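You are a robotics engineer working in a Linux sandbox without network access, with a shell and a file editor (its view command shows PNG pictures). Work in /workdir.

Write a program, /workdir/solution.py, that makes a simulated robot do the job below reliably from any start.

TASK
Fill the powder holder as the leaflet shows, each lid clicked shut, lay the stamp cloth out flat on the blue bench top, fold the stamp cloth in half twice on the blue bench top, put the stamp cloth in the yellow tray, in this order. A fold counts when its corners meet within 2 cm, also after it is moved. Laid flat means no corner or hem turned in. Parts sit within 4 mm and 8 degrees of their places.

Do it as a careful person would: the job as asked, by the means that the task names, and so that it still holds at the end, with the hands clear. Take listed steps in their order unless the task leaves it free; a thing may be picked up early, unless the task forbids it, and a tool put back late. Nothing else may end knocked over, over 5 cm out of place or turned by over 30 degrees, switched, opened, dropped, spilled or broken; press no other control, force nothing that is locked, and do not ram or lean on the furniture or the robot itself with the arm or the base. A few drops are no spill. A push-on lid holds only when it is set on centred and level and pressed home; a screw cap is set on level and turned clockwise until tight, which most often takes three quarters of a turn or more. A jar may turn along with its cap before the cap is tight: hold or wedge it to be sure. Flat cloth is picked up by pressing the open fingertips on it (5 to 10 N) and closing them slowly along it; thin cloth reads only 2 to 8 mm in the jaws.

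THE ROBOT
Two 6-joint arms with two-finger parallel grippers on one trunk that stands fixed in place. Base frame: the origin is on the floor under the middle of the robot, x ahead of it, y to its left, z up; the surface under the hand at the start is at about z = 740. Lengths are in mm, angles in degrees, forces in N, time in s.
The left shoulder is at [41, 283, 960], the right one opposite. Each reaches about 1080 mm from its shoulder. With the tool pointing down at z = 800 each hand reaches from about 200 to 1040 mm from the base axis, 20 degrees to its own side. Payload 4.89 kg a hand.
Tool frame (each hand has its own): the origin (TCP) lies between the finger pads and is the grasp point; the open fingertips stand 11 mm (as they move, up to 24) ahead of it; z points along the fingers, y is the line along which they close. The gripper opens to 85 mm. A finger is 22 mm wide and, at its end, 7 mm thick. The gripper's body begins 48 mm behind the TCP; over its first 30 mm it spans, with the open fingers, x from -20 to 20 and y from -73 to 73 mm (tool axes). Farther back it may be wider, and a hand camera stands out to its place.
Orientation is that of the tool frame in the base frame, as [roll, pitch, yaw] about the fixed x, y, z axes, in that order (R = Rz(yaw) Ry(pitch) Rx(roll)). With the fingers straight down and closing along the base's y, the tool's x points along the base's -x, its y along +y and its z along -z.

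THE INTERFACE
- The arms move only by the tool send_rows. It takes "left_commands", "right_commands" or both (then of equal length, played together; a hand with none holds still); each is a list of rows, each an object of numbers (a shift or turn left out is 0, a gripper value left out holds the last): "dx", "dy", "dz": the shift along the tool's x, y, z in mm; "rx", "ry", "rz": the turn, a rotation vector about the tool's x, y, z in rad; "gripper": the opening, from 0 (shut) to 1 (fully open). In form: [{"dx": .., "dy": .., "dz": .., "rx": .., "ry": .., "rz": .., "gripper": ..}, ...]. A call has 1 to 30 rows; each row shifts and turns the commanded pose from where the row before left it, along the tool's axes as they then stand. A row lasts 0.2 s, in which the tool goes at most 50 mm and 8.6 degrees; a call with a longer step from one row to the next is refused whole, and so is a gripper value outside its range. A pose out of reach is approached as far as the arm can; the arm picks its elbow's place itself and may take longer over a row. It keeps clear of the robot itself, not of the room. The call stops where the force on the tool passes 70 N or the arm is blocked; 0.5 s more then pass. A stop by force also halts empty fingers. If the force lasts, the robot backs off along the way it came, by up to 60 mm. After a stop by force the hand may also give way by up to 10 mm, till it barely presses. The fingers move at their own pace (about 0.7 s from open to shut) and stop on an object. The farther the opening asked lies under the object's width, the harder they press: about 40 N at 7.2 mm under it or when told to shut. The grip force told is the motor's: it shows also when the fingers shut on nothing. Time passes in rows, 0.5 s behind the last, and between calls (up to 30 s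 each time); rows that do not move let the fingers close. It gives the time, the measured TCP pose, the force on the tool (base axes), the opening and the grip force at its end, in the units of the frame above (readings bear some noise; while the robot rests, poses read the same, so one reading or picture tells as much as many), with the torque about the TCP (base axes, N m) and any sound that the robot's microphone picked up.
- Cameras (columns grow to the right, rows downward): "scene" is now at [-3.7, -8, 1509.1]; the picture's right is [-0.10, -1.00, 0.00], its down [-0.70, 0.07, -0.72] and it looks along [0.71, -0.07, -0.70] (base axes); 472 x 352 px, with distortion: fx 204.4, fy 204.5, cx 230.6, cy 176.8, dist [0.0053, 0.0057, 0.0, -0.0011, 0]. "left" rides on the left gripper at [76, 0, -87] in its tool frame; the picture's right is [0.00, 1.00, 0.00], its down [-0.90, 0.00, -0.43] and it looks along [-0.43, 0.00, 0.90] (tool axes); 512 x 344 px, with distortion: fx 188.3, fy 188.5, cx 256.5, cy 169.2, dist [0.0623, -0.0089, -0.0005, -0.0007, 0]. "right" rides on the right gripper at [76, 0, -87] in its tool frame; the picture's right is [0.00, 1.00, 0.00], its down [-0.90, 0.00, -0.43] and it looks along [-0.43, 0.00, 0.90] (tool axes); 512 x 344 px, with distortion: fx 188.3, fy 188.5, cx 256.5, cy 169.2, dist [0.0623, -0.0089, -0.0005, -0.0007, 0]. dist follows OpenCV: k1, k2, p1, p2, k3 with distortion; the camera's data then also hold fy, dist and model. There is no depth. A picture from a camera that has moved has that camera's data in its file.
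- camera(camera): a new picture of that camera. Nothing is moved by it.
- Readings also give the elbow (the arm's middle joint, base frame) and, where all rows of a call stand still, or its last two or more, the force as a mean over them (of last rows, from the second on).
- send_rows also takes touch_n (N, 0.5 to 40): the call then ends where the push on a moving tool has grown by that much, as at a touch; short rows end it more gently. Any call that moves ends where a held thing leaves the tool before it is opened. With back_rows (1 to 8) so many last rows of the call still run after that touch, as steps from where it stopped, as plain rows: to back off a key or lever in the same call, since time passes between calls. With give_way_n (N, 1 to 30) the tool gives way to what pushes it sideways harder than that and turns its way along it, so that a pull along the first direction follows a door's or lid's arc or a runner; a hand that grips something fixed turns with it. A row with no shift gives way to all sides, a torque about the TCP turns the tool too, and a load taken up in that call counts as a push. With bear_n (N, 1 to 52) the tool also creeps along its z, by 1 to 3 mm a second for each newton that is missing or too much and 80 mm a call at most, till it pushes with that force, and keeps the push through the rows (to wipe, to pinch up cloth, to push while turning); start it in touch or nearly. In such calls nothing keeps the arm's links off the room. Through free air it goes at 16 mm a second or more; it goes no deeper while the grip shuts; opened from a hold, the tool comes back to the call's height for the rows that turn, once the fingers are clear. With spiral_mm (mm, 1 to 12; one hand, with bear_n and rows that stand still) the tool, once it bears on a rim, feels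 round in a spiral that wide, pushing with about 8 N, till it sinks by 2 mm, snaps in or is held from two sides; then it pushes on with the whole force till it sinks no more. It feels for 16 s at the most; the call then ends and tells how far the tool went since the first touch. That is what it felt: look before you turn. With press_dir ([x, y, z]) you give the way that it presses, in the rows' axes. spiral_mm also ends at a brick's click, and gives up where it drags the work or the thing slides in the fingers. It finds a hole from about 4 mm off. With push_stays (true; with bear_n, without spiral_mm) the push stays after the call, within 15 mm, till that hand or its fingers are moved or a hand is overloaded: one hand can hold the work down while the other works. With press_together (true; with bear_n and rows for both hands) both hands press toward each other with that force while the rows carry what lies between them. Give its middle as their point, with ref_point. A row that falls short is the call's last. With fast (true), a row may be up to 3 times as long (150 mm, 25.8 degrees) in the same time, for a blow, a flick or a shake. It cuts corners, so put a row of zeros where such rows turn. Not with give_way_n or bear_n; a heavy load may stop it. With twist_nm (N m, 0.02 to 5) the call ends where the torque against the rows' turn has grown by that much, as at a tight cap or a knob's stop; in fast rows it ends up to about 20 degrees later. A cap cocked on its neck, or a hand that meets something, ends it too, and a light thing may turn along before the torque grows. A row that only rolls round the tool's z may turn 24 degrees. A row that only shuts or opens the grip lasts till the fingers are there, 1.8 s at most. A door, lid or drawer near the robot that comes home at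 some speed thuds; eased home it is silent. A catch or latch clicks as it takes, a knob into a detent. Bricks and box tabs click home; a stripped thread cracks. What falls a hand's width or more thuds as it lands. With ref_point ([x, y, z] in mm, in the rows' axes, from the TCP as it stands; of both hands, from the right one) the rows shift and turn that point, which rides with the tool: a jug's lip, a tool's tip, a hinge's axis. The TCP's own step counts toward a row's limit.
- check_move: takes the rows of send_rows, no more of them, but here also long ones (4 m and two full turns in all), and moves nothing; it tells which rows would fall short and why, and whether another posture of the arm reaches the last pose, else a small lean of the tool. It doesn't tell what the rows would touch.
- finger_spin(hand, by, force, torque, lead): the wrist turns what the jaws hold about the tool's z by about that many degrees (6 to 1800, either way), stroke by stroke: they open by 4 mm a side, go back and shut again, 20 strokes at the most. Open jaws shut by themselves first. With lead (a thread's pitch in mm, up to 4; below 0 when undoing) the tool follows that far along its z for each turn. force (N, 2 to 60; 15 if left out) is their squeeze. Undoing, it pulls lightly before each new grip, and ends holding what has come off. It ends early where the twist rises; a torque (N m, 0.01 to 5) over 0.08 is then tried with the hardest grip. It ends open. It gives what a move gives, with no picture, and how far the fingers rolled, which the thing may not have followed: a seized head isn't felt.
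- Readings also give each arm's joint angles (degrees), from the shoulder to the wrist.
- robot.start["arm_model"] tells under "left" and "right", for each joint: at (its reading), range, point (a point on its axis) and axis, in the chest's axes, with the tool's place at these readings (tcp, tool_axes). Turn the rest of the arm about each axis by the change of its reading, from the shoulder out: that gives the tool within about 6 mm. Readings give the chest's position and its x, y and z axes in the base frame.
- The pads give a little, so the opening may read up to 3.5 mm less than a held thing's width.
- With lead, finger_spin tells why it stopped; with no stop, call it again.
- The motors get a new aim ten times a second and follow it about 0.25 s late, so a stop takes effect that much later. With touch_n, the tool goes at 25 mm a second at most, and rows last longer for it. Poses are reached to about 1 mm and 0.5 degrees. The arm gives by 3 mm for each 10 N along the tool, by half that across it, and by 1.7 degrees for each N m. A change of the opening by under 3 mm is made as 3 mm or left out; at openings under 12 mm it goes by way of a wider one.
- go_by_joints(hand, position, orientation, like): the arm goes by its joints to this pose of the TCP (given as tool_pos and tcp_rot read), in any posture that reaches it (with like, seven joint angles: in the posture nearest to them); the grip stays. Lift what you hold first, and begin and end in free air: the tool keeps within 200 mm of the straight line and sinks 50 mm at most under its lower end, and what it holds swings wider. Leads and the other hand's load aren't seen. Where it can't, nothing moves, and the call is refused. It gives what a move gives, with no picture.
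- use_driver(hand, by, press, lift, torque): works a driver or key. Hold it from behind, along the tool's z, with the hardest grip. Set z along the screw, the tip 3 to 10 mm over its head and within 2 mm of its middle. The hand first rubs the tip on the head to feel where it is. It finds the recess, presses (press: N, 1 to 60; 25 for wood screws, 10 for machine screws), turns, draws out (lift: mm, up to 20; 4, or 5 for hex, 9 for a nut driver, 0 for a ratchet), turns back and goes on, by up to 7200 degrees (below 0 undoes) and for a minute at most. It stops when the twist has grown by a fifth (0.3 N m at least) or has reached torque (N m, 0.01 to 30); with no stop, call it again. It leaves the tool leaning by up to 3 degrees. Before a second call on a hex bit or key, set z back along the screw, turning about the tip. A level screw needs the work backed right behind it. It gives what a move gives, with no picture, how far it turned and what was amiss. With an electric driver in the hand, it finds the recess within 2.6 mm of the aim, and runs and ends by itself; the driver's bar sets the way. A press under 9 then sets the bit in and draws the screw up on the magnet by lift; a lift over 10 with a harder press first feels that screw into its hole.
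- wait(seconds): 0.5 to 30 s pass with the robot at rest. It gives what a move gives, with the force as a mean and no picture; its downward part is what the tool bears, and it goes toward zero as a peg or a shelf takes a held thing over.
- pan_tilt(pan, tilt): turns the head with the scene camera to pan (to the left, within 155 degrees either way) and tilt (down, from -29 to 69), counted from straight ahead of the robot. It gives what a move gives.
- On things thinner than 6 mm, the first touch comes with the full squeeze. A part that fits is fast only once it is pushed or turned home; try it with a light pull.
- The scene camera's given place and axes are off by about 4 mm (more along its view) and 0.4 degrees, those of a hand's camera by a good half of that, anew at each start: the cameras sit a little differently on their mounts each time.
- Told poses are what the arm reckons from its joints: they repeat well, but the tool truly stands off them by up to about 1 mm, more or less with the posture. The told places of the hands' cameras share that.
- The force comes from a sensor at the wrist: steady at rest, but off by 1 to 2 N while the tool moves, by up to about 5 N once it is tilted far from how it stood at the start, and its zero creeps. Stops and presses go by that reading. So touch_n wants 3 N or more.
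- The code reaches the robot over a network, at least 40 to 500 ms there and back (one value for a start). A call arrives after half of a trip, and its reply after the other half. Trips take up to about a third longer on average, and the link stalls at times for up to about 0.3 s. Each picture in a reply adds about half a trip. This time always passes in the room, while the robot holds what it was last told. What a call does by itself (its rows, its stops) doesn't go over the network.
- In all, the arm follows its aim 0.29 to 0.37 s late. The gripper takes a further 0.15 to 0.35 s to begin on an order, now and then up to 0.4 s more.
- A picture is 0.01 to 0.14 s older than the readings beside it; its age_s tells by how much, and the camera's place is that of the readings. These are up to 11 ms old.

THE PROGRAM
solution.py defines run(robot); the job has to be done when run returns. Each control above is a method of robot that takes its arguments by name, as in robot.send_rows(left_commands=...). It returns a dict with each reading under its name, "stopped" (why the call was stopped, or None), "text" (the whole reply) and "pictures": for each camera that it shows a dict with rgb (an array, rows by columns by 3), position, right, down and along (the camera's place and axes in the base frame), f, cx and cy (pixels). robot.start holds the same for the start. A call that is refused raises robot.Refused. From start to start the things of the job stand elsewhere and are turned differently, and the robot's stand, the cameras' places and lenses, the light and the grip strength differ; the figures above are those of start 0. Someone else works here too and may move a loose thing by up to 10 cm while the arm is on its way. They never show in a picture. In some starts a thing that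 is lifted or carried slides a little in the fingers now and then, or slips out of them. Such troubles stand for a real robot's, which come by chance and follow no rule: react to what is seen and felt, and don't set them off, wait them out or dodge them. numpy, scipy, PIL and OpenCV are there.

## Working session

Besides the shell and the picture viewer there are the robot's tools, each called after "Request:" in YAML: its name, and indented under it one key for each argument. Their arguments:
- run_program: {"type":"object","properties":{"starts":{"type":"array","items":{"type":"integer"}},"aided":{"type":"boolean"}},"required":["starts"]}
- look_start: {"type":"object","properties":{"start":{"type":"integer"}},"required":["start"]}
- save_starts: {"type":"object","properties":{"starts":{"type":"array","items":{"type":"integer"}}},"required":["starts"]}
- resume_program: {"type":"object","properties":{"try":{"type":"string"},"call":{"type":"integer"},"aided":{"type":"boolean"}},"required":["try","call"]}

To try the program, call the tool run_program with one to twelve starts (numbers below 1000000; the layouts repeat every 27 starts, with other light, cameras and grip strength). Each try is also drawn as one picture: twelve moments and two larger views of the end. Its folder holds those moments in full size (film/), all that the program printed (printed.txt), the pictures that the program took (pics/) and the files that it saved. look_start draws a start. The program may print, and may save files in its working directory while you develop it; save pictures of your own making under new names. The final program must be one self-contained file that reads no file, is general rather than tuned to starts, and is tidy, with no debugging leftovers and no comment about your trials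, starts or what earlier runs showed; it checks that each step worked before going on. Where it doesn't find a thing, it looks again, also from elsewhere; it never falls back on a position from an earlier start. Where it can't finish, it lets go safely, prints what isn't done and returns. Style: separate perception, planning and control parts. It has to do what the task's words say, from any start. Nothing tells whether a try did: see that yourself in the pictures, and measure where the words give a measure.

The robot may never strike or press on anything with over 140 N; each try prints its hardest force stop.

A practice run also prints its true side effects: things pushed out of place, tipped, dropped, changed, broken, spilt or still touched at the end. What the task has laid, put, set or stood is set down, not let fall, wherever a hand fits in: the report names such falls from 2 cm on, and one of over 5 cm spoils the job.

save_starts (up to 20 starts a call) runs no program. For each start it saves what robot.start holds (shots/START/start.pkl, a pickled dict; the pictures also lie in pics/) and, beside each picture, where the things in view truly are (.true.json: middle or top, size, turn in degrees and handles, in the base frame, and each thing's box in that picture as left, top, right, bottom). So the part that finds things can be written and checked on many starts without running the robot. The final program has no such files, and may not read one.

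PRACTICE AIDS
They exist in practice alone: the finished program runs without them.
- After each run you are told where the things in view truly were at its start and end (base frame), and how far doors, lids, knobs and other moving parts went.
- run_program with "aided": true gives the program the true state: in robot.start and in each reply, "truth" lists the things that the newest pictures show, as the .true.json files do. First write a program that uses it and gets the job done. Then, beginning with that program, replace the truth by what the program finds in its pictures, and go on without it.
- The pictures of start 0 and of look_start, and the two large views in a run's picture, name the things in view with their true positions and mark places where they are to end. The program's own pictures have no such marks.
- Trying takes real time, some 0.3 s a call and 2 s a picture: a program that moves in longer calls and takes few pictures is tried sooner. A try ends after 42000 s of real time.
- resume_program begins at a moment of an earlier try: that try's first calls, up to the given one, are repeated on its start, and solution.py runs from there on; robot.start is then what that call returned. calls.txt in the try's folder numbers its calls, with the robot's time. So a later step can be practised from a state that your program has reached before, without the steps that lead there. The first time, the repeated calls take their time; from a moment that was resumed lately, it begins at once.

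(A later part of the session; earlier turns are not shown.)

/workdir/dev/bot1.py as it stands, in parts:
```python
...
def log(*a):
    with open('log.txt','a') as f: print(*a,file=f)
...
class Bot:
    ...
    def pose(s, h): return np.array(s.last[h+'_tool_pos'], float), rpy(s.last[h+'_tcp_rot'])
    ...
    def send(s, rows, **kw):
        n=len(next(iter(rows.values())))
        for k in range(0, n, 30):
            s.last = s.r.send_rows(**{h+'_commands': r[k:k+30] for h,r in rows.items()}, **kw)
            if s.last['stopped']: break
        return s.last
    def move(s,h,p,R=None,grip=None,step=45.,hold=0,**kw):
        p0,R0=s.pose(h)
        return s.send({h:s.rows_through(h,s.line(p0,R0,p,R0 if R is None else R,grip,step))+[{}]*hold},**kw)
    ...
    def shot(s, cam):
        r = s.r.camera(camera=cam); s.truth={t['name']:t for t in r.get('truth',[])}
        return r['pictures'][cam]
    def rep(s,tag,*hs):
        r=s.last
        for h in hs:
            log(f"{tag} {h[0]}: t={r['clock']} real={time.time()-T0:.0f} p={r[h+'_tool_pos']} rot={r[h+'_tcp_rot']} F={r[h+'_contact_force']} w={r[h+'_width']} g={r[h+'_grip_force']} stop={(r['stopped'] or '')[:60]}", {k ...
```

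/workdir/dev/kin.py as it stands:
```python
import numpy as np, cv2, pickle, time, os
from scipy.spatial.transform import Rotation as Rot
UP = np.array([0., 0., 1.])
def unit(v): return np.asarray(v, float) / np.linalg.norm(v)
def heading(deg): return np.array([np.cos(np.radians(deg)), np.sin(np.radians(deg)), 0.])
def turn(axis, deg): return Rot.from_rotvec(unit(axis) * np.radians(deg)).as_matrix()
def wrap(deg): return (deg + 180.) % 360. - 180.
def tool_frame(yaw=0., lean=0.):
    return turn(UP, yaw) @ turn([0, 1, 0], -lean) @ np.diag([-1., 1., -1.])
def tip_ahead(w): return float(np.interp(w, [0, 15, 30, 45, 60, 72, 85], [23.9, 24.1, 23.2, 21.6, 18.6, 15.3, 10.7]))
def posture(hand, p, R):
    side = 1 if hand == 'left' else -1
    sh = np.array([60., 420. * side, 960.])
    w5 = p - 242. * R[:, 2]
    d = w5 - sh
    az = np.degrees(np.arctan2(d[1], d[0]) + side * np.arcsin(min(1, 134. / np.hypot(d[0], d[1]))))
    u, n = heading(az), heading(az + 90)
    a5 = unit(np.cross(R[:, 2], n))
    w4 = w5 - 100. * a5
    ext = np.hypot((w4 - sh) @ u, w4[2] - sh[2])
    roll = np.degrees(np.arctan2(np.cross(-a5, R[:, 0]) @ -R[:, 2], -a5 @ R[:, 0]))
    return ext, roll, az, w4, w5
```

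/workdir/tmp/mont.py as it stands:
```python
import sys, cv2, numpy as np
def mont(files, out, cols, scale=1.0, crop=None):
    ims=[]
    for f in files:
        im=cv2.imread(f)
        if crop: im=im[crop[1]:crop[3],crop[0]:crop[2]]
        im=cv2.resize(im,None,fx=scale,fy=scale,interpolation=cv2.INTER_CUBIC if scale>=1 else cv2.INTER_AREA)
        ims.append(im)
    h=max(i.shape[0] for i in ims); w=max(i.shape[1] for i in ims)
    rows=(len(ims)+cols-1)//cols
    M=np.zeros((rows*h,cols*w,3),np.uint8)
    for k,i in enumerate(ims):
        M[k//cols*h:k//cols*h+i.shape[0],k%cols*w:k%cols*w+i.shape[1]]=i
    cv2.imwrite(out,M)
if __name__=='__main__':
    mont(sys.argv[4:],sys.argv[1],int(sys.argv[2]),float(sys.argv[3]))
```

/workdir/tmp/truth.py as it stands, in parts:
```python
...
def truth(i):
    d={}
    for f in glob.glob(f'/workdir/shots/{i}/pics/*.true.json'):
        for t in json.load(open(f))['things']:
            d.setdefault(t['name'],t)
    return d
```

Request:
run_program:
  starts: [14,12,15,18]
  aided: true

```text
start 14: the program ran to its end; ended at 43 s after 25 calls; force stops 0; side effects: none; picture: runs/006_start14/film.png
truly, at the start (base frame, mm): powder holder middle [1022.0, -178.0, 749.0], turned 82.0 degrees; champagne powder jar middle [753.0, 328.0, 757.0], turned 65.0 degrees; white powder jar middle [896.0, 227.0, 757.0], turned -74.0 degrees; teal powder jar middle [623.0, 302.0, 757.0], turned 0.0 degrees; ruby powder jar middle [724.0, 141.0, 757.0], turned 81.0 degrees; anti static dabber middle [708.0, 467.0, 776.0], turned 28.0 degrees; powder brush middle [836.0, 388.0, 776.0], turned 20.0 degrees; gold jar lid middle [661.0, 230.0, 746.0], turned -114.0 degrees; white jar lid middle [737.0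, 55.0, 746.0], turned 150.0 degrees; teal jar lid middle [655.0, 144.0, 746.0], turned 165.0 degrees; red jar lid middle [849.0, 83.0, 746.0], turned -103.0 degrees; stamp cloth middle [748.0, -110.0, 756.0], its own corners [[760.0, -41.0, 743.0], [822.0, -78.0, 741.0], [801.0, -237.0, 752.0], [634.0, -133.0, 741.0]], 34% lying open; blue bench top top [869.0, -75.0, 740.0], turned -90.0 degrees; cloth tray top [724.0, -377.0, 744.0], turned -95.0 degrees; yellow tray middle [724.0, -377.0, 751.0], turned -95.0 degrees
truly, at the end (base frame, mm): powder holder middle [1022.0, -178.0, 749.0], turned 82.0 degrees; champagne powder jar middle [753.0, 328.0, 757.0], turned 65.0 degrees; white powder jar middle [896.0, 227.0, 757.0], turned -74.0 degrees; teal powder jar middle [623.0, 302.0, 757.0], turned 0.0 degrees; ruby powder jar middle [724.0, 141.0, 757.0], turned 81.0 degrees; anti static dabber middle [708.0, 467.0, 776.0], turned 28.0 degrees; powder brush middle [836.0, 388.0, 776.0], turned 20.0 degrees; gold jar lid middle [661.0, 230.0, 746.0], turned -114.0 degrees; white jar lid middle [716.0, 69.0, 746.0], turned 112.0 degrees; teal jar lid middle [655.0, 144.0, 746.0], turned 165.0 degrees; red jar lid middle [849.0, 83.0, 746.0], turned -103.0 degrees; stamp cloth middle [776.0, -7.0, 749.0], its own corners [[836.0, 43.0, 743.0], [858.0, -37.0, 741.0], [775.0, 70.0, 741.0], [620.0, 42.0, 741.0]], 41% lying open; blue bench top top [869.0, -75.0, 740.0], turned -90.0 degrees; cloth tray top [724.0, -377.0, 744.0], turned -95.0 degrees; yellow tray middle [724.0, -377.0, 751.0], turned -95.0 degrees; powder leaflet middle [1047.0, 263.0, 873.0], turned -90.0 degrees

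start 12: the program ran to its end; ended at 37 s after 23 calls; force stops 0; side effects: none; picture: runs/006_start12/film.png
truly, at the start (base frame, mm): powder holder middle [1042.0, -156.0, 749.0], turned 89.0 degrees; champagne powder jar middle [773.0, 110.0, 757.0], turned -142.0 degrees; white powder jar middle [830.0, 235.0, 757.0], turned 158.0 degrees; teal powder jar middle [914.0, 10.0, 757.0], turned -21.0 degrees; ruby powder jar middle [687.0, 60.0, 757.0], turned -12.0 degrees; anti static dabber middle [774.0, 39.0, 776.0], turned 45.0 degrees; powder brush middle [707.0, 306.0, 776.0], turned -161.0 degrees; gold jar lid middle [703.0, 208.0, 746.0], turned 36.0 degrees; white jar lid middle [861.0, 335.0, 746.0], turned -109.0 degrees; teal jar lid middle [795.0, 329.0, 746.0], turned -1.0 degrees; red jar lid middle [878.0, 117.0, 746.0], turned 52.0 degrees; stamp cloth middle [735.0, -97.0, 758.0], its own corners [[744.0, -26.0, 741.0], [809.0, -65.0, 741.0], [793.0, -212.0, 741.0], [618.0, -136.0, 741.0]], 33% lying open; blue bench top top [869.0, -75.0, 740.0], turned -90.0 degrees; cloth tray top [779.0, -365.0, 744.0], turned -101.0 degrees; yellow tray middle [779.0, -365.0, 751.0], turned -101.0 degrees
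truly, at the end (base frame, mm): powder holder middle [1042.0, -156.0, 749.0], turned 89.0 degrees; champagne powder jar middle [773.0, 110.0, 757.0], turned -142.0 degrees; white powder jar middle [830.0, 235.0, 757.0], turned 158.0 degrees; teal powder jar middle [914.0, 10.0, 757.0], turned -21.0 degrees; ruby powder jar middle [687.0, 60.0, 757.0], turned -12.0 degrees; anti static dabber middle [774.0, 39.0, 776.0], turned 45.0 degrees; powder brush middle [707.0, 306.0, 776.0], turned -161.0 degrees; gold jar lid middle [703.0, 208.0, 746.0], turned 36.0 degrees; white jar lid middle [861.0, 335.0, 746.0], turned -109.0 degrees; teal jar lid middle [795.0, 329.0, 746.0], turned -1.0 degrees; red jar lid middle [878.0, 117.0, 746.0], turned 52.0 degrees; stamp cloth middle [756.0, -115.0, 744.0], its own corners [[876.0, -17.0, 741.0], [873.0, -221.0, 741.0], [619.0, -233.0, 741.0], [625.0, -2.0, 741.0]], 85% lying open; blue bench top top [869.0, -75.0, 740.0], turned -90.0 degrees; cloth tray top [779.0, -365.0, 744.0], turned -101.0 degrees; yellow tray middle [779.0, -365.0, 751.0], turned -101.0 degrees; powder leaflet middle [1039.0, 320.0, 873.0], turned -90.0 degrees

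start 15: the program ran to its end; ended at 38 s after 24 calls; force stops 0; side effects: none; picture: runs/006_start15/film.png
truly, at the start (base frame, mm): powder holder middle [1035.0, -285.0, 749.0], turned 94.0 degrees; champagne powder jar middle [717.0, -60.0, 757.0], turned 95.0 degrees; white powder jar middle [632.0, 241.0, 757.0], turned -76.0 degrees; teal powder jar middle [753.0, 250.0, 757.0], turned 99.0 degrees; ruby powder jar middle [667.0, 385.0, 757.0], turned 162.0 degrees; anti static dabber middle [882.0, -157.0, 776.0], turned 108.0 degrees; powder brush middle [814.0, 13.0, 776.0], turned 62.0 degrees; gold jar lid middle [777.0, 345.0, 746.0], turned 119.0 degrees; white jar lid middle [711.0, 11.0, 746.0], turned 48.0 degrees; teal jar lid middle [757.0, 130.0, 746.0], turned -11.0 degrees; red jar lid middle [822.0, 188.0, 746.0], turned 94.0 degrees; stamp cloth middle [748.0, -210.0, 756.0], its own corners [[760.0, -141.0, 743.0], [822.0, -178.0, 741.0], [801.0, -337.0, 752.0], [634.0, -233.0, 741.0]], 34% lying open; blue bench top top [869.0, -175.0, 740.0], turned -90.0 degrees; cloth tray top [751.0, -545.0, 744.0], turned -75.0 degrees; yellow tray middle [751.0, -545.0, 751.0], turned -75.0 degrees; powder leaflet middle [1026.0, 203.0, 873.0], turned -91.0 degrees
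truly, at the end (base frame, mm): powder holder middle [1035.0, -285.0, 749.0], turned 94.0 degrees; champagne powder jar middle [716.0, -56.0, 757.0], turned 94.0 degrees; white powder jar middle [632.0, 241.0, 757.0], turned -76.0 degrees; teal powder jar middle [753.0, 250.0, 757.0], turned 99.0 degrees; ruby powder jar middle [667.0, 385.0, 757.0], turned 162.0 degrees; anti static dabber middle [882.0, -157.0, 776.0], turned 108.0 degrees; powder brush middle [814.0, 13.0, 776.0], turned 62.0 degrees; gold jar lid middle [777.0, 345.0, 746.0], turned 119.0 degrees; white jar lid middle [711.0, 11.0, 746.0], turned 48.0 degrees; teal jar lid middle [757.0, 130.0, 746.0], turned -11.0 degrees; red jar lid middle [822.0, 188.0, 746.0], turned 94.0 degrees; stamp cloth middle [739.0, -188.0, 749.0], its own corners [[752.0, -107.0, 741.0], [823.0, -300.0, 741.0], [679.0, -278.0, 741.0], [667.0, -111.0, 742.0]], 58% lying open; blue bench top top [869.0, -175.0, 740.0], turned -90.0 degrees; cloth tray top [751.0, -545.0, 744.0], turned -75.0 degrees; yellow tray middle [751.0, -545.0, 751.0], turned -75.0 degrees; powder leaflet middle [1026.0, 203.0, 873.0], turned -91.0 degrees

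start 18: the program ran to its end; ended at 50 s after 25 calls; force stops 0; side effects: none; picture: runs/006_start18/film.png
truly, at the start (base frame, mm): powder holder middle [951.0, -117.0, 749.0], turned -84.0 degrees; champagne powder jar middle [834.0, 448.0, 757.0], turned 158.0 degrees; white powder jar middle [713.0, 354.0, 757.0], turned -110.0 degrees; teal powder jar middle [796.0, 339.0, 757.0], turned -136.0 degrees; ruby powder jar middle [824.0, 105.0, 757.0], turned 176.0 degrees; anti static dabber middle [872.0, 243.0, 776.0], turned -109.0 degrees; powder brush middle [640.0, 351.0, 776.0], turned 102.0 degrees; gold jar lid middle [669.0, 37.0, 746.0], turned 113.0 degrees; white jar lid middle [644.0, 222.0, 746.0], turned 153.0 degrees; teal jar lid middle [663.0, 474.0, 746.0], turned -169.0 degrees; red jar lid middle [759.0, 158.0, 746.0], turned 103.0 degrees; stamp cloth middle [728.0, -161.0, 755.0], its own corners [[739.0, -93.0, 744.0], [807.0, -127.0, 741.0], [793.0, -271.0, 759.0], [675.0, -147.0, 757.0]], 26% lying open; blue bench top top [869.0, -75.0, 740.0], turned -90.0 degrees; cloth tray top [894.0, -432.0, 744.0], turned -97.0 degrees
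truly, at the end (base frame, mm): powder holder middle [951.0, -117.0, 749.0], turned -84.0 degrees; champagne powder jar middle [834.0, 448.0, 757.0], turned 158.0 degrees; white powder jar middle [713.0, 354.0, 757.0], turned -110.0 degrees; teal powder jar middle [796.0, 339.0, 757.0], turned -136.0 degrees; ruby powder jar middle [824.0, 105.0, 757.0], turned 176.0 degrees; anti static dabber middle [872.0, 243.0, 776.0], turned -109.0 degrees; powder brush middle [640.0, 351.0, 776.0], turned 102.0 degrees; gold jar lid middle [670.0, 37.0, 746.0], turned 113.0 degrees; white jar lid middle [644.0, 222.0, 746.0], turned 153.0 degrees; teal jar lid middle [663.0, 474.0, 746.0], turned -169.0 degrees; red jar lid middle [759.0, 158.0, 746.0], turned 103.0 degrees; stamp cloth middle [731.0, -57.0, 764.0], its own corners [[746.0, -63.0, 741.0], [775.0, -78.0, 743.0], [746.0, -164.0, 741.0], [669.0, 22.0, 771.0]], 27% lying open; blue bench top top [869.0, -75.0, 740.0], turned -90.0 degrees; cloth tray top [894.0, -432.0, 744.0], turned -97.0 degrees; yellow tray middle [894.0, -432.0, 751.0], turned -97.0 degrees; powder leaflet middle [1043.0, 301.0, 873.0], turned -90.0 degrees
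```

```bash
cd /workdir; for R in $(ls -d runs/* | tail -4); do echo $R; cut -c1-200 $R/log.txt | sed 's/rot=\[[^]]*\] //; s/stop= {}//' | grep -v '^hover\|^up\|^far\|^open'; done
```

```text
runs/006_start12
   start [[744, -26, 741], [809, -65, 741], [793, -212, 741], [618, -136, 741]] open 0.33 top 798.0 sides [76.0, 148.0, 191.0, 167.0]
press l: t=5.5 real=28 p=[643.5, -126.5, 765.9] F=[-1.2, 1.2, 6.7] w=24.3 g=0.1 
press r: t=5.5 real=28 p=[783.1, -186.9, 765.5] F=[0.1, 0.6, 1.3] w=23.9 g=0.2 
pinch l: t=13.7 real=142 p=[643.4, -126.5, 766.1] F=[-0.8, 1.1, 7.1] w=1.5 g=36.9 
pinch r: t=13.7 real=142 p=[782.8, -187.0, 765.8] F=[0.1, 0.1, 3.0] w=2.1 g=37.6 
   lift [[745, -25, 741], [809, -65, 741], [798, -201, 778], [624, -136, 774]] open 0.29 top 795.0 sides [75.0, 141.0, 186.0, 167.0]
   up [[798, 1, 766], [770, -203, 787], [770, -215, 1032], [765, -50, 986]] open 0.12 top 1048.0 sides [207.0, 245.0, 171.0, 228.0]
stretch l: t=19.4 real=201 p=[779.2, -14.1, 1060.2] F=[-0.2, -22.9, -0.7] w=1.5 g=37.1 
stretch r: t=19.4 real=201 p=[779.1, -206.4, 1060.0] F=[0.5, 23.5, 0.4] w=2.1 g=37.4 
   st [[790, -1, 768], [759, -200, 786], [769, -217, 1032], [774, -45, 983]] open 0.09 top 1046.0 sides [202.0, 247.0, 179.0, 220.0]
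   far [[891, -5, 741], [944, -200, 745], [932, -217, 986], [932, -37, 938]] open 0.14 top 1002.0 sides [202.0, 242.0, 186.0, 204.0]
   lay [[897, -11, 742], [905, -192, 741], [701, -221, 774], [720, -41, 742]] open 0.7 top 786.0 sides [181.0, 209.0, 184.0, 180.0]
   drag [[876, -17, 741], [879, -219, 741], [634, -244, 741], [627, -2, 742]] open 0.84 top 762.0 sides [202.0, 246.0, 242.0, 249.0]
down l: t=28.8 real=297 p=[642.6, -9.2, 765.2] F=[0.7, 1.5, 3.5] w=0.0 g=29.8 
down r: t=28.8 real=297 p=[643.4, -211.0, 766.9] F=[0.8, -1.8, 7.7] w=2.1 g=36.8 
   end [[876, -17, 741], [873, -221, 741], [619, -233, 741], [625, -2, 741]] open 0.85 top 763.0 sides [204.0, 254.0, 231.0, 251.0]
   end [[876, -17, 741], [873, -221, 741], [619, -233, 741], [625, -2, 741]] open 0.85 top 763.0 sides [204.0, 254.0, 231.0, 251.0]
runs/006_start14
   start [[760, -41, 743], [822, -78, 741], [801, -237, 752], [634, -133, 741]] open 0.34 top 800.0 sides [72.0, 161.0, 197.0, 156.0]
press l: t=6.3 real=28 p=[660.0, -127.0, 764.7] F=[-1.1, 1.3, 6.7] w=24.4 g=0.8 
press r: t=6.3 real=28 p=[795.5, -210.6, 766.2] F=[-0.2, -0.3, 8.9] w=24.8 g=0.4 
pinch l: t=13.8 real=129 p=[660.6, -127.3, 765.1] F=[-0.4, 1.3, 7.2] w=2.8 g=4.5 
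pinch r: t=13.8 real=129 p=[796.0, -210.1, 766.2] F=[-0.9, 0.2, 8.7] w=0.0 g=29.9 
   lift [[760, -41, 743], [822, -78, 741], [791, -242, 741], [627, -143, 765]] open 0.37 top 801.0 sides [72.0, 167.0, 193.0, 169.0]
   up [[799, 11, 781], [798, -43, 741], [724, 5, 866], [751, 4, 1019]] open 0.16 top 1056.0 sides [67.0, 153.0, 155.0, 243.0]
stretch l: t=20.4 real=193 p=[779.2, -6.8, 1060.3] F=[0.6, 0.1, -0.5] w=2.8 g=4.4 
stretch r: t=20.4 real=193 p=[780.3, -212.4, 1060.3] F=[0.1, 0.4, -0.3] w=0.0 g=30.0 
   st [[782, 44, 785], [793, -43, 741], [720, 0, 866], [748, 13, 1019]] open 0.17 top 1056.0 sides [98.0, 151.0, 156.0, 238.0]
stretch l: t=21.6 real=203 p=[779.8, -1.4, 1060.7] F=[0.0, -0.3, -0.3] w=2.8 g=4.1 
stretch r: t=21.6 real=203 p=[780.6, -218.8, 1059.4] F=[-0.4, 0.1, 0.2] w=0.0 g=29.6 
   st [[769, 41, 786], [793, -42, 741], [718, 7, 866], [749, 19, 1019]] open 0.16 top 1056.0 sides [97.0, 154.0, 157.0, 235.0]
stretch l: t=22.8 real=215 p=[780.3, 4.7, 1059.2] F=[-0.2, 0.2, -0.5] w=2.8 g=4.3 
stretch r: t=22.8 real=215 p=[780.2, -225.2, 1060.1] F=[-0.2, 0.2, 0.6] w=0.0 g=29.4 
   st [[773, 47, 784], [792, -41, 741], [717, 14, 865], [749, 25, 1018]] open 0.16 top 1055.0 sides [100.0, 155.0, 157.0, 236.0]
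   far [[917, 47, 754], [902, -37, 741], [910, 28, 810], [922, 25, 965]] open 0.15 top 1005.0 sides [86.0, 95.0, 155.0, 212.0]
   lay [[900, 46, 742], [876, -36, 741], [820, 70, 741], [680, 22, 756]] open 0.36 top 796.0 sides [85.0, 120.0, 149.0, 222.0]
   drag [[838, 43, 743], [859, -36, 741], [779, 70, 741], [623, 35, 741]] open 0.4 top 780.0 sides [82.0, 133.0, 160.0, 215.0]
down l: t=32.7 real=321 p=[644.0, 3.0, 766.4] F=[1.6, 0.4, 8.9] w=2.8 g=4.4 
down r: t=32.7 real=321 p=[643.9, -223.5, 764.4] F=[-0.2, 1.2, 3.3] w=0.0 g=29.7 
   end [[836, 43, 743], [858, -37, 741], [775, 70, 741], [620, 42, 741]] open 0.41 top 780.0 sides [83.0, 135.0, 158.0, 216.0]
   end [[836, 43, 743], [858, -37, 741], [775, 70, 741], [620, 42, 741]] open 0.41 top 780.0 sides [83.0, 135.0, 158.0, 216.0]
runs/006_start15
   start [[760, -141, 743], [822, -178, 741], [801, -337, 752], [634, -233, 741]] open 0.34 top 800.0 sides [72.0, 161.0, 197.0, 156.0]
press l: t=7.4 real=37 p=[660.8, -226.6, 765.2] F=[0.3, -0.3, 6.1] w=24.6 g=0.0 
press r: t=7.4 real=37 p=[795.3, -310.7, 765.1] F=[1.4, 0.4, 8.3] w=25.0 g=0.3 
pinch l: t=11.5 real=92 p=[660.9, -226.5, 765.4] F=[-0.8, -0.5, 7.0] w=2.7 g=31.9 
pinch r: t=11.5 real=92 p=[795.5, -310.8, 765.3] F=[-0.7, -0.2, 9.6] w=2.0 g=31.6 
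   lift [[760, -141, 742], [821, -178, 741], [798, -332, 763], [652, -228, 741]] open 0.33 top 795.0 sides [71.0, 157.0, 181.0, 139.0]
   up [[750, -147, 741], [752, -258, 741], [764, -322, 960], [733, -148, 920]] open 0.14 top 977.0 sides [111.0, 228.0, 181.0, 180.0]
stretch l: t=18.2 real=172 p=[743.2, -145.6, 977.9] F=[-0.2, -1.4, 0.6] w=2.3 g=31.8 stop= {'left hand out of reach, approached as far as the arm can': 'row 4 (row 4: joint 
stretch r: t=18.2 real=172 p=[783.0, -307.7, 997.2] F=[0.3, 0.5, 0.5] w=1.6 g=32.0 stop= {'left hand out of reach, approached as far as the arm can': 'row 4 (row 4: joint 3 at 
   st [[747, -142, 741], [754, -267, 741], [765, -323, 969], [736, -143, 929]] open 0.14 top 987.0 sides [125.0, 235.0, 187.0, 188.0]
stretch l: t=19.9 real=189 p=[745.4, -139.4, 987.1] F=[0.4, -2.4, 0.9] w=2.3 g=32.0 stop= {'left hand out of reach, approached as far as the arm can': 'row 4 (row 4: joint 3 
stretch r: t=19.9 real=189 p=[782.7, -309.7, 1006.9] F=[-0.5, 2.0, -0.9] w=2.0 g=31.9 stop= {'left hand out of reach, approached as far as the arm can': 'row 4 (row 4: joint 3 
   st [[737, -133, 741], [756, -282, 741], [767, -324, 971], [738, -137, 938]] open 0.14 top 995.0 sides [150.0, 234.0, 192.0, 197.0]
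   far [[739, -118, 741], [795, -304, 741], [807, -318, 961], [763, -131, 941]] open 0.13 top 989.0 sides [194.0, 221.0, 193.0, 202.0]
   lay [[752, -107, 741], [823, -300, 741], [685, -271, 741], [704, -93, 752]] open 0.44 top 787.0 sides [206.0, 141.0, 179.0, 51.0]
   drag [[752, -107, 741], [823, -300, 741], [679, -278, 741], [664, -113, 741]] open 0.55 top 782.0 sides [206.0, 146.0, 166.0, 88.0]
down l: t=27.9 real=283 p=[642.7, -103.2, 766.1] F=[2.8, 0.4, 11.9] w=2.3 g=31.8 
down r: t=27.9 real=283 p=[642.7, -316.4, 763.8] F=[0.6, 0.2, 2.1] w=0.0 g=25.7 
   end [[752, -107, 741], [823, -300, 741], [679, -278, 741], [667, -111, 742]] open 0.58 top 783.0 sides [206.0, 146.0, 167.0, 85.0]
   end [[752, -107, 741], [823, -300, 741], [679, -278, 741], [667, -111, 742]] open 0.58 top 783.0 sides [206.0, 146.0, 167.0, 85.0]
runs/006_start18
   start [[739, -93, 744], [807, -127, 741], [793, -271, 759], [675, -147, 757]] open 0.26 top 784.0 sides [76.0, 146.0, 171.0, 85.0]
press l: t=7.7 real=42 p=[702.1, -147.6, 767.0] F=[1.2, 0.9, 9.0] w=16.0 g=0.1 
press r: t=7.7 real=42 p=[793.7, -243.7, 765.9] F=[-1.4, 1.2, 7.5] w=16.0 g=0.2 
pinch l: t=16.1 real=175 p=[702.6, -148.1, 766.9] F=[2.1, -1.4, 8.7] w=0.4 g=43.7 
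pinch r: t=16.1 real=175 p=[794.0, -244.0, 765.7] F=[1.2, 0.0, 8.1] w=1.6 g=0.1 
   lift [[727, -91, 741], [803, -105, 741], [794, -273, 741], [670, -152, 791]] open 0.29 top 793.0 sides [77.0, 168.0, 180.0, 97.0]
   up [[745, -63, 741], [775, -78, 743], [745, -164, 741], [682, 23, 775]] open 0.26 top 823.0 sides [34.0, 91.0, 200.0, 112.0]
stretch l: t=25.8 real=254 p=[779.8, -6.8, 1059.3] F=[0.6, 0.3, -0.1] w=0.0 g=34.9 
stretch r: t=25.8 real=254 p=[780.5, -212.8, 1060.4] F=[0.0, 0.1, -0.5] w=0.0 g=35.1 
   st [[745, -63, 741], [775, -78, 743], [745, -164, 741], [682, 23, 775]] open 0.26 top 823.0 sides [34.0, 91.0, 200.0, 112.0]
stretch l: t=27.2 real=259 p=[780.4, -1.4, 1060.3] F=[0.5, 0.3, 0.0] w=0.0 g=35.4 
stretch r: t=27.2 real=259 p=[779.2, -218.7, 1059.7] F=[0.3, 0.4, 0.4] w=0.0 g=34.9 
   st [[745, -63, 741], [775, -78, 743], [745, -164, 741], [682, 23, 775]] open 0.26 top 823.0 sides [34.0, 91.0, 200.0, 112.0]
stretch l: t=28.6 real=264 p=[780.0, 5.0, 1059.4] F=[0.2, 0.6, -0.4] w=0.0 g=35.0 
stretch r: t=28.6 real=264 p=[780.6, -225.4, 1060.1] F=[-0.3, 0.5, 0.1] w=0.0 g=35.3 
   st [[745, -63, 741], [775, -78, 743], [745, -164, 741], [682, 23, 775]] open 0.26 top 823.0 sides [34.0, 91.0, 200.0, 112.0]
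   far [[745, -63, 741], [775, -78, 743], [745, -164, 741], [682, 23, 775]] open 0.26 top 823.0 sides [34.0, 91.0, 200.0, 112.0]
   lay [[745, -63, 741], [775, -78, 743], [745, -164, 741], [681, 23, 775]] open 0.25 top 822.0 sides [34.0, 91.0, 201.0, 112.0]
   drag [[746, -63, 741], [775, -78, 743], [746, -164, 741], [669, 21, 772]] open 0.27 top 822.0 sides [33.0, 91.0, 203.0, 118.0]
down l: t=39.7 real=320 p=[643.6, 3.7, 764.0] F=[-0.9, 0.3, 2.4] w=0.0 g=35.1 
down r: t=39.7 real=320 p=[642.4, -222.5, 763.9] F=[0.3, -0.1, 0.1] w=0.0 g=35.3 
   end [[746, -63, 741], [775, -78, 743], [746, -164, 741], [669, 22, 771]] open 0.27 top 822.0 sides [33.0, 91.0, 204.0, 119.0]
   end [[746, -63, 741], [775, -78, 743], [746, -164, 741], [669, 22, 771]] open 0.27 top 822.0 sides [33.0, 91.0, 204.0, 119.0]
```

```bash
cd /workdir; ls runs/006_start12/pics/*.png | xargs -n1 basename | tr '\n' ' '; python3 tmp/mont.py tmp/a.png 3 1.1 $(ls runs/006_start12/pics/*.png | tail -n +4); python3 tmp/mont.py tmp/b.png 4 0.85 $(ls runs/006_start14/pics/*.png | tail -n +4 | head -4)  $(ls runs/006_start15/pics/*.png | tail -n +4 | head -4) $(ls runs/006_start18/pics/*.png | tail -n +4 | head -4)
```

```text
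000_left.png 000_right.png 000_scene.png 002_left.png 003_right.png 010_left.png 011_right.png 015_scene.png 019_scene.png 025_left.png 026_right.png 028_right.png 
```

View /workdir/tmp/a.png

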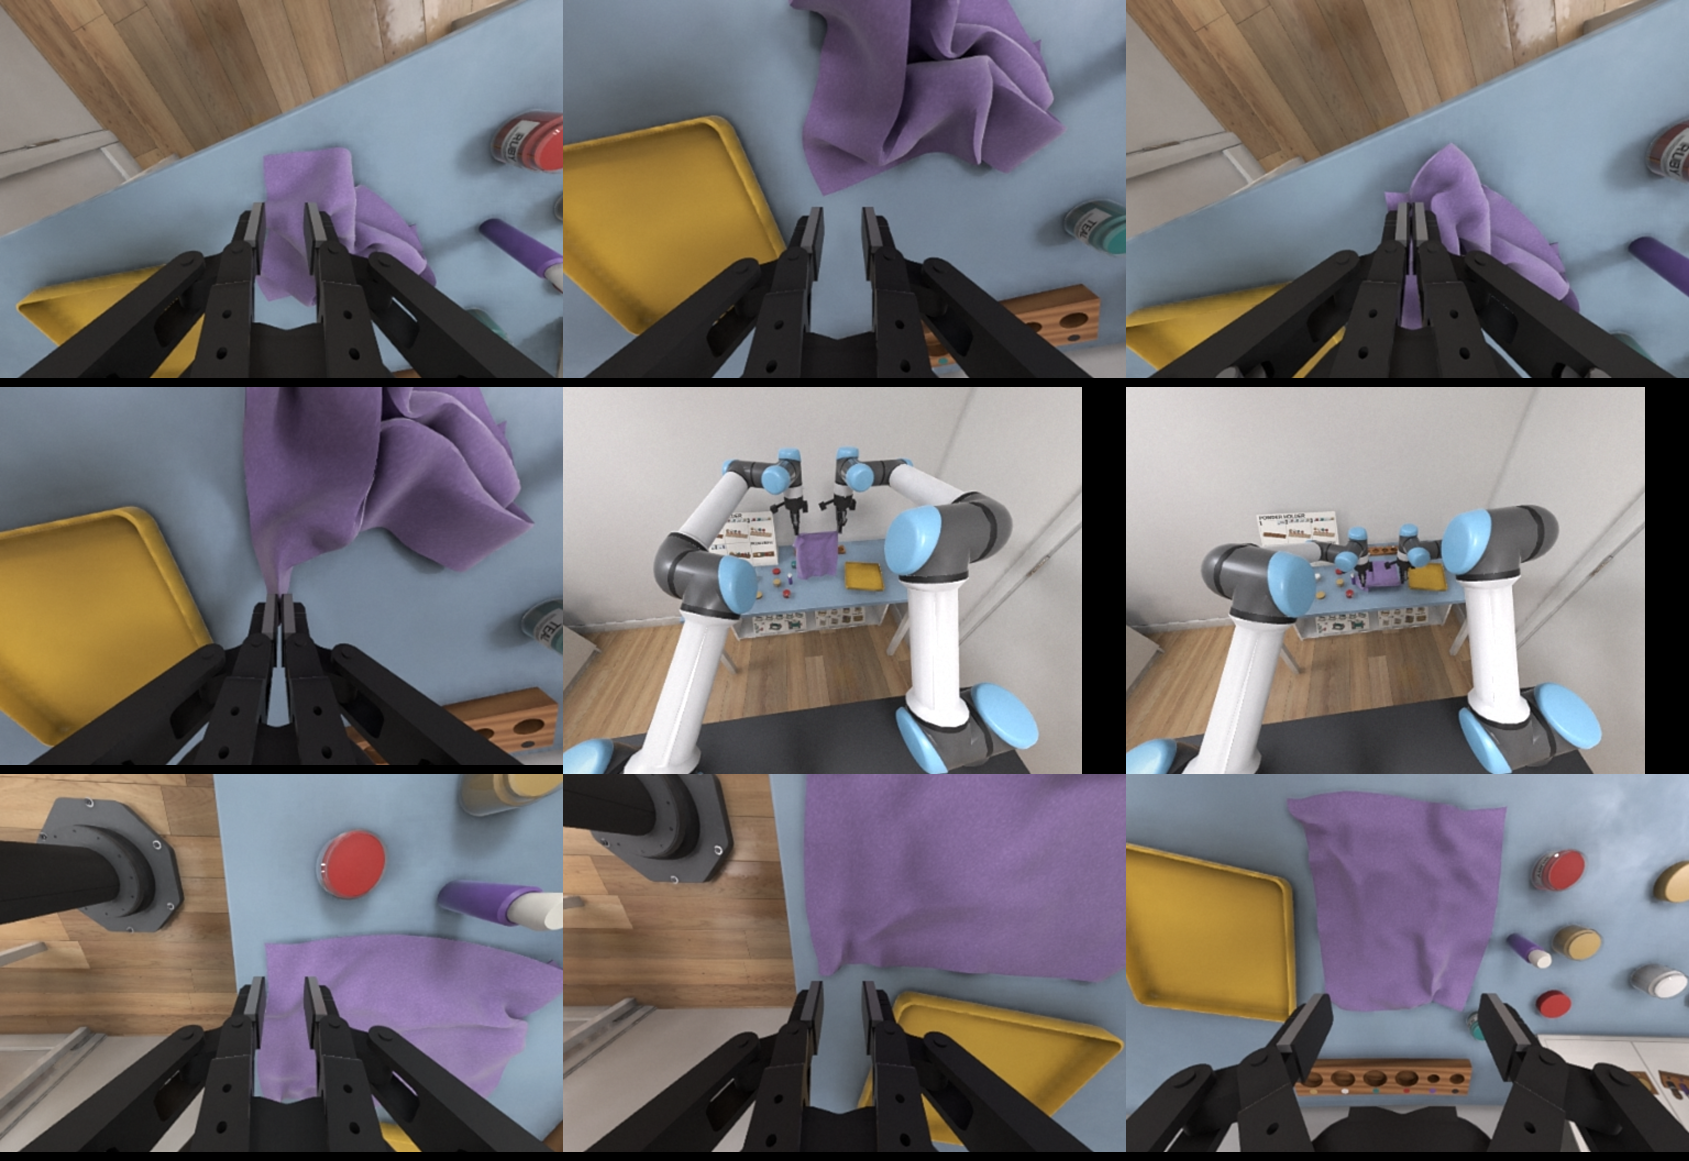

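View /workdir/tmp/b.png

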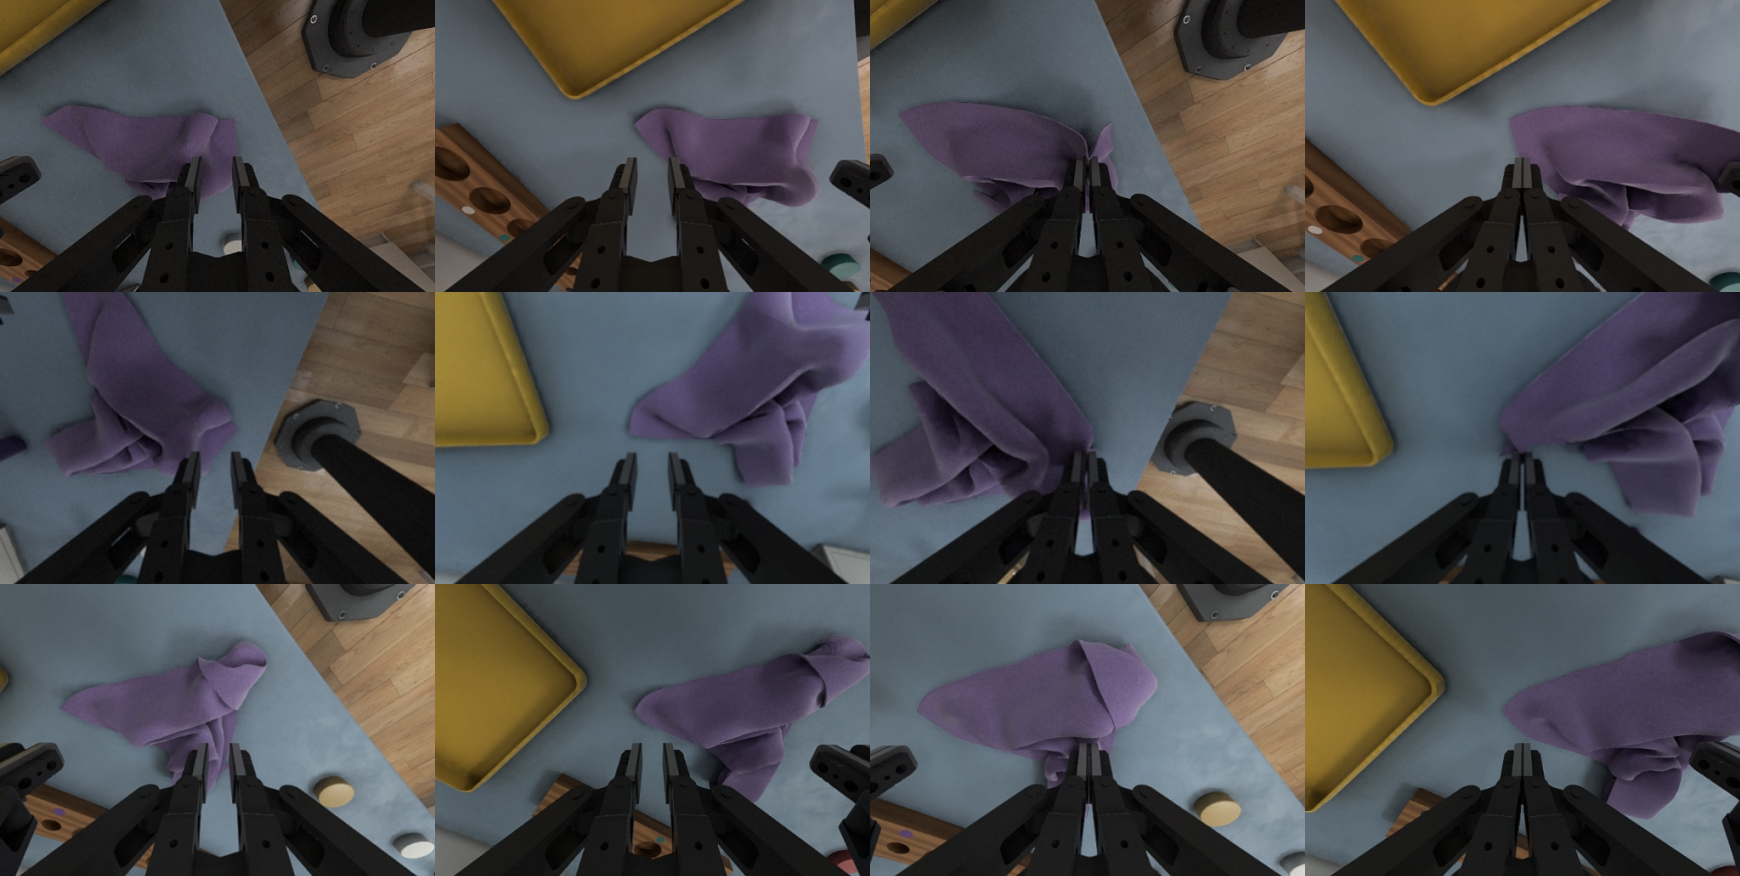

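```bash
cd /workdir
cat > dev/e5.py <<'E'
HU=[-130,-72,-14,44,94,137]
def st(b,*names):
    T={t['name']:t for t in b.last['truth']}
    log('    ',[(n,T[n]['centre'],T[n]['tilt']) for n in names if n in T])
def run(robot):
    b = Bot(robot); h='left'
    T = {t['name']: t for t in robot.start['truth']}
    H=T['powder holder']; c=np.array(H['centre'],float); u=heading(H['yaw']); v=heading(H['yaw']+90)
    lean,yaw=(0,-1) if abs(u[0])>.9 else (-25,165)
    if c[0]==955: lean,yaw=25,-10
    hole=c+u*HU[0]+v*6; hole[2]=740
    R=tool_frame(yaw,lean)
    def tcp(xy,low,w):
        a=abs(np.radians(lean)); tip=np.array([xy[0],xy[1],740+low+11*np.sin(a)])+unit(R[:,2]*[1,1,0]+1e-9)*12*np.sin(a)
        return tip-R[:,2]*tip_ahead(w)
    b.move(h,[750,300,950],tool_frame(yaw/2,0)); b.move(h,[800,250,930],R)
    j=T['champagne powder jar']['centre']; low=17
    p=tcp(j,low,42)
    b.move(h,p+[0,0,75],R,58); b.shot(h); b.move(h,p+[0,0,30],R); b.shot(h); b.move(h,p,R,step=15); b.move(h,p,R,0); b.rep('grip',h); b.shot(h)
    b.move(h,p+[0,0,80],R); b.shot(h)
    q=tcp(hole,low,42)
    b.move(h,q+[0,0,80],R); b.shot(h)
    for off in ([0,0],[1,0],[-1,0],[2,0],[-2,0],[0,1],[0,-1],[0,2],[0,-2]):
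        o=R[:,1]*off[1]+np.cross(R[:,1],UP)*off[0]
        b.move(h,q+o+[0,0,22],R,step=25); b.move(h,q+o+[0,0,-4],R,step=4,touch_n=5); b.rep(f'off {off} dp={np.round(b.pose(h)[0]-q,1)}',h)
        b.move(h,b.pose(h)[0]*[1,1,0]+[0,0,q[2]+22],R,step=10)
    st(b,'powder holder','champagne powder jar')
    b.move(h,q+[2.5,2,22],R); b.move(h,q+[2.5,2,-4],R,step=4,touch_n=4)
    b.send({h:[{}]*3},bear_n=10,spiral_mm=5,press_dir=(R.T@-UP).tolist()); b.rep(f'spiral dp={np.round(b.pose(h)[0]-q,1)}',h); log(b.last['text'][-420:])
    q2=b.pose(h)[0]
    b.move(h,q2+[0,0,2],R,52); b.move(h,q2+[0,0,80],R); b.shot(h); st(b,'powder holder','champagne powder jar')
    hole=np.array(b.truth['champagne powder jar']['centre'],float)
    j=T['gold jar lid']['centre']; low=2
    p=tcp(j,low,44)
    b.move(h,p+[0,0,100],R,60); b.move(h,p+[0,0,45],R); b.shot(h); b.move(h,p,R,step=15); b.move(h,p,R,0); b.rep('griplid',h); b.shot(h)
    b.move(h,p+[0,0,90],R); q=tcp(hole,low,44); b.move(h,q+[0,0,90],R); b.shot(h)
    for off in ([3,0],[-3,0],[0,3],[0,-3],[1.5,0],[0,1.5],[0,0]):
        o=R[:,1]*off[1]+np.cross(R[:,1],UP)*off[0]
        b.move(h,q+o+[0,0,43],R,step=25); b.move(h,q+o+[0,0,20],R,step=3,touch_n=4); b.rep(f'lid {off} dp={np.round(b.pose(h)[0]-q,1)}',h)
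        if off!=[0,0]: b.move(h,b.pose(h)[0]*[1,1,0]+[0,0,q[2]+43],R,step=10)
    d=R.T@-UP*2
    for k in range(8):
        b.send({h:[dict(dx=d[0],dy=d[1],dz=d[2]),{}]}); b.rep(f'push dp={np.round(b.pose(h)[0]-q,1)}',h)
        if 'click' in b.last['text']: break
    log(b.last['text'][-300:])
    b.move(h,b.pose(h)[0]+[0,0,6],R,54); b.move(h,b.pose(h)[0]+[0,0,60],R); b.shot(h); st(b,'powder holder','champagne powder jar','gold jar lid')
E
cat dev/kin.py dev/bot1.py dev/e5.py > solution.py
```

```text
(no output)
```

Request:
run_program:
  starts: [25,16]
  aided: true

```text
start 25: the program ran to its end; ended at 96 s after 86 calls; force stops 0; side effects: none; picture: runs/007_start25/film.png
truly, at the start (base frame, mm): powder holder middle [775.0, 97.0, 749.0], turned -1.0 degrees; champagne powder jar middle [844.0, 472.0, 757.0], turned 156.0 degrees; white powder jar middle [724.0, 408.0, 757.0], turned 5.0 degrees; teal powder jar middle [754.0, 215.0, 757.0], turned 6.0 degrees; ruby powder jar middle [754.0, 522.0, 757.0], turned -87.0 degrees; anti static dabber middle [1010.0, 14.0, 776.0], turned 83.0 degrees; powder brush middle [938.0, -33.0, 776.0], turned -147.0 degrees; gold jar lid middle [656.0, 327.0, 746.0], turned -62.0 degrees; white jar lid middle [859.0, 392.0, 746.0], turned 47.0 degrees; teal jar lid middle [758.0, 304.0, 746.0], turned 108.0 degrees; red jar lid middle [886.0, 196.0, 746.0], turned 44.0 degrees; stamp cloth middle [748.0, -60.0, 756.0], its own corners [[760.0, 9.0, 743.0], [822.0, -28.0, 741.0], [801.0, -187.0, 752.0], [634.0, -83.0, 741.0]], 34% lying open; blue bench top top [869.0, -25.0, 740.0], turned -90.0 degrees; cloth tray top [807.0, -367.0, 744.0], turned -89.0 degrees; yellow tray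 middle [807.0, -367.0, 751.0], turned -89.0 degrees
truly, at the end (base frame, mm): powder holder middle [775.0, 98.0, 749.0], turned -1.0 degrees; champagne powder jar middle [647.0, 107.0, 762.0], turned 152.0 degrees; white powder jar middle [724.0, 408.0, 757.0], turned 5.0 degrees; teal powder jar middle [754.0, 215.0, 757.0], turned 6.0 degrees; anti static dabber middle [1010.0, 14.0, 776.0], turned 83.0 degrees; powder brush middle [938.0, -33.0, 776.0], turned -147.0 degrees; gold jar lid middle [647.0, 107.0, 778.0], turned -63.0 degrees; white jar lid middle [859.0, 392.0, 746.0], turned 47.0 degrees; teal jar lid middle [758.0, 304.0, 746.0], turned 108.0 degrees; red jar lid middle [886.0, 196.0, 746.0], turned 44.0 degrees; stamp cloth middle [748.0, -60.0, 756.0], its own corners [[760.0, 9.0, 743.0], [822.0, -28.0, 741.0], [801.0, -187.0, 752.0], [634.0, -83.0, 741.0]], 34% lying open; blue bench top top [869.0, -25.0, 740.0], turned -90.0 degrees; cloth tray top [807.0, -367.0, 744.0], turned -89.0 degrees; yellow tray middle [807.0, -367.0, 751.0], turned -89.0 degrees

start 16: the program ran to its end; ended at 134 s after 86 calls; force stops 0; side effects: none; picture: runs/007_start16/film.png
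truly, at the start (base frame, mm): powder holder middle [959.0, -36.0, 749.0], turned -94.0 degrees; champagne powder jar middle [797.0, 99.0, 757.0], turned -18.0 degrees; white powder jar middle [706.0, 279.0, 757.0], turned -80.0 degrees; teal powder jar middle [749.0, 187.0, 757.0], turned 169.0 degrees; ruby powder jar middle [815.0, 516.0, 757.0], turned 72.0 degrees; anti static dabber middle [792.0, 344.0, 776.0], turned -93.0 degrees; powder brush middle [714.0, 111.0, 776.0], turned -127.0 degrees; gold jar lid middle [668.0, 350.0, 746.0], turned -112.0 degrees; white jar lid middle [676.0, 510.0, 746.0], turned -15.0 degrees; teal jar lid middle [789.0, 443.0, 746.0], turned -43.0 degrees; red jar lid middle [871.0, 304.0, 746.0], turned -9.0 degrees; stamp cloth middle [760.0, -99.0, 754.0], its own corners [[783.0, -14.0, 741.0], [835.0, -70.0, 741.0], [795.0, -224.0, 741.0], [619.0, -151.0, 741.0]], 37% lying open; blue bench top top [869.0, -25.0, 740.0], turned -90.0 degrees; cloth tray top [773.0, -371.0, 744.0], turned -93.0 degrees; yellow tray middle [773.0, -371.0, 751.0], turned -93.0 degrees; powder leaflet middle [1039.0, 370.0, 873.0], turned -90.0 degrees
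truly, at the end (base frame, mm): powder holder middle [964.0, -31.0, 749.0], turned -94.0 degrees; champagne powder jar middle [797.0, 102.0, 757.0], turned -18.0 degrees; white powder jar middle [706.0, 279.0, 757.0], turned -80.0 degrees; teal powder jar middle [749.0, 187.0, 757.0], turned 169.0 degrees; anti static dabber middle [792.0, 344.0, 776.0], turned -93.0 degrees; powder brush middle [714.0, 111.0, 776.0], turned -127.0 degrees; gold jar lid middle [817.0, 127.0, 762.0], turned -20.0 degrees; red jar lid middle [871.0, 304.0, 746.0], turned -9.0 degrees; stamp cloth middle [760.0, -99.0, 754.0], its own corners [[783.0, -14.0, 741.0], [835.0, -70.0, 741.0], [795.0, -224.0, 741.0], [619.0, -151.0, 741.0]], 37% lying open; blue bench top top [869.0, -25.0, 740.0], turned -90.0 degrees; cloth tray top [773.0, -371.0, 744.0], turned -93.0 degrees; powder leaflet middle [1039.0, 370.0, 873.0], turned -90.0 degrees; yellow tray middle [773.0, -371.0, 751.0], turned -93.0 degrees
```

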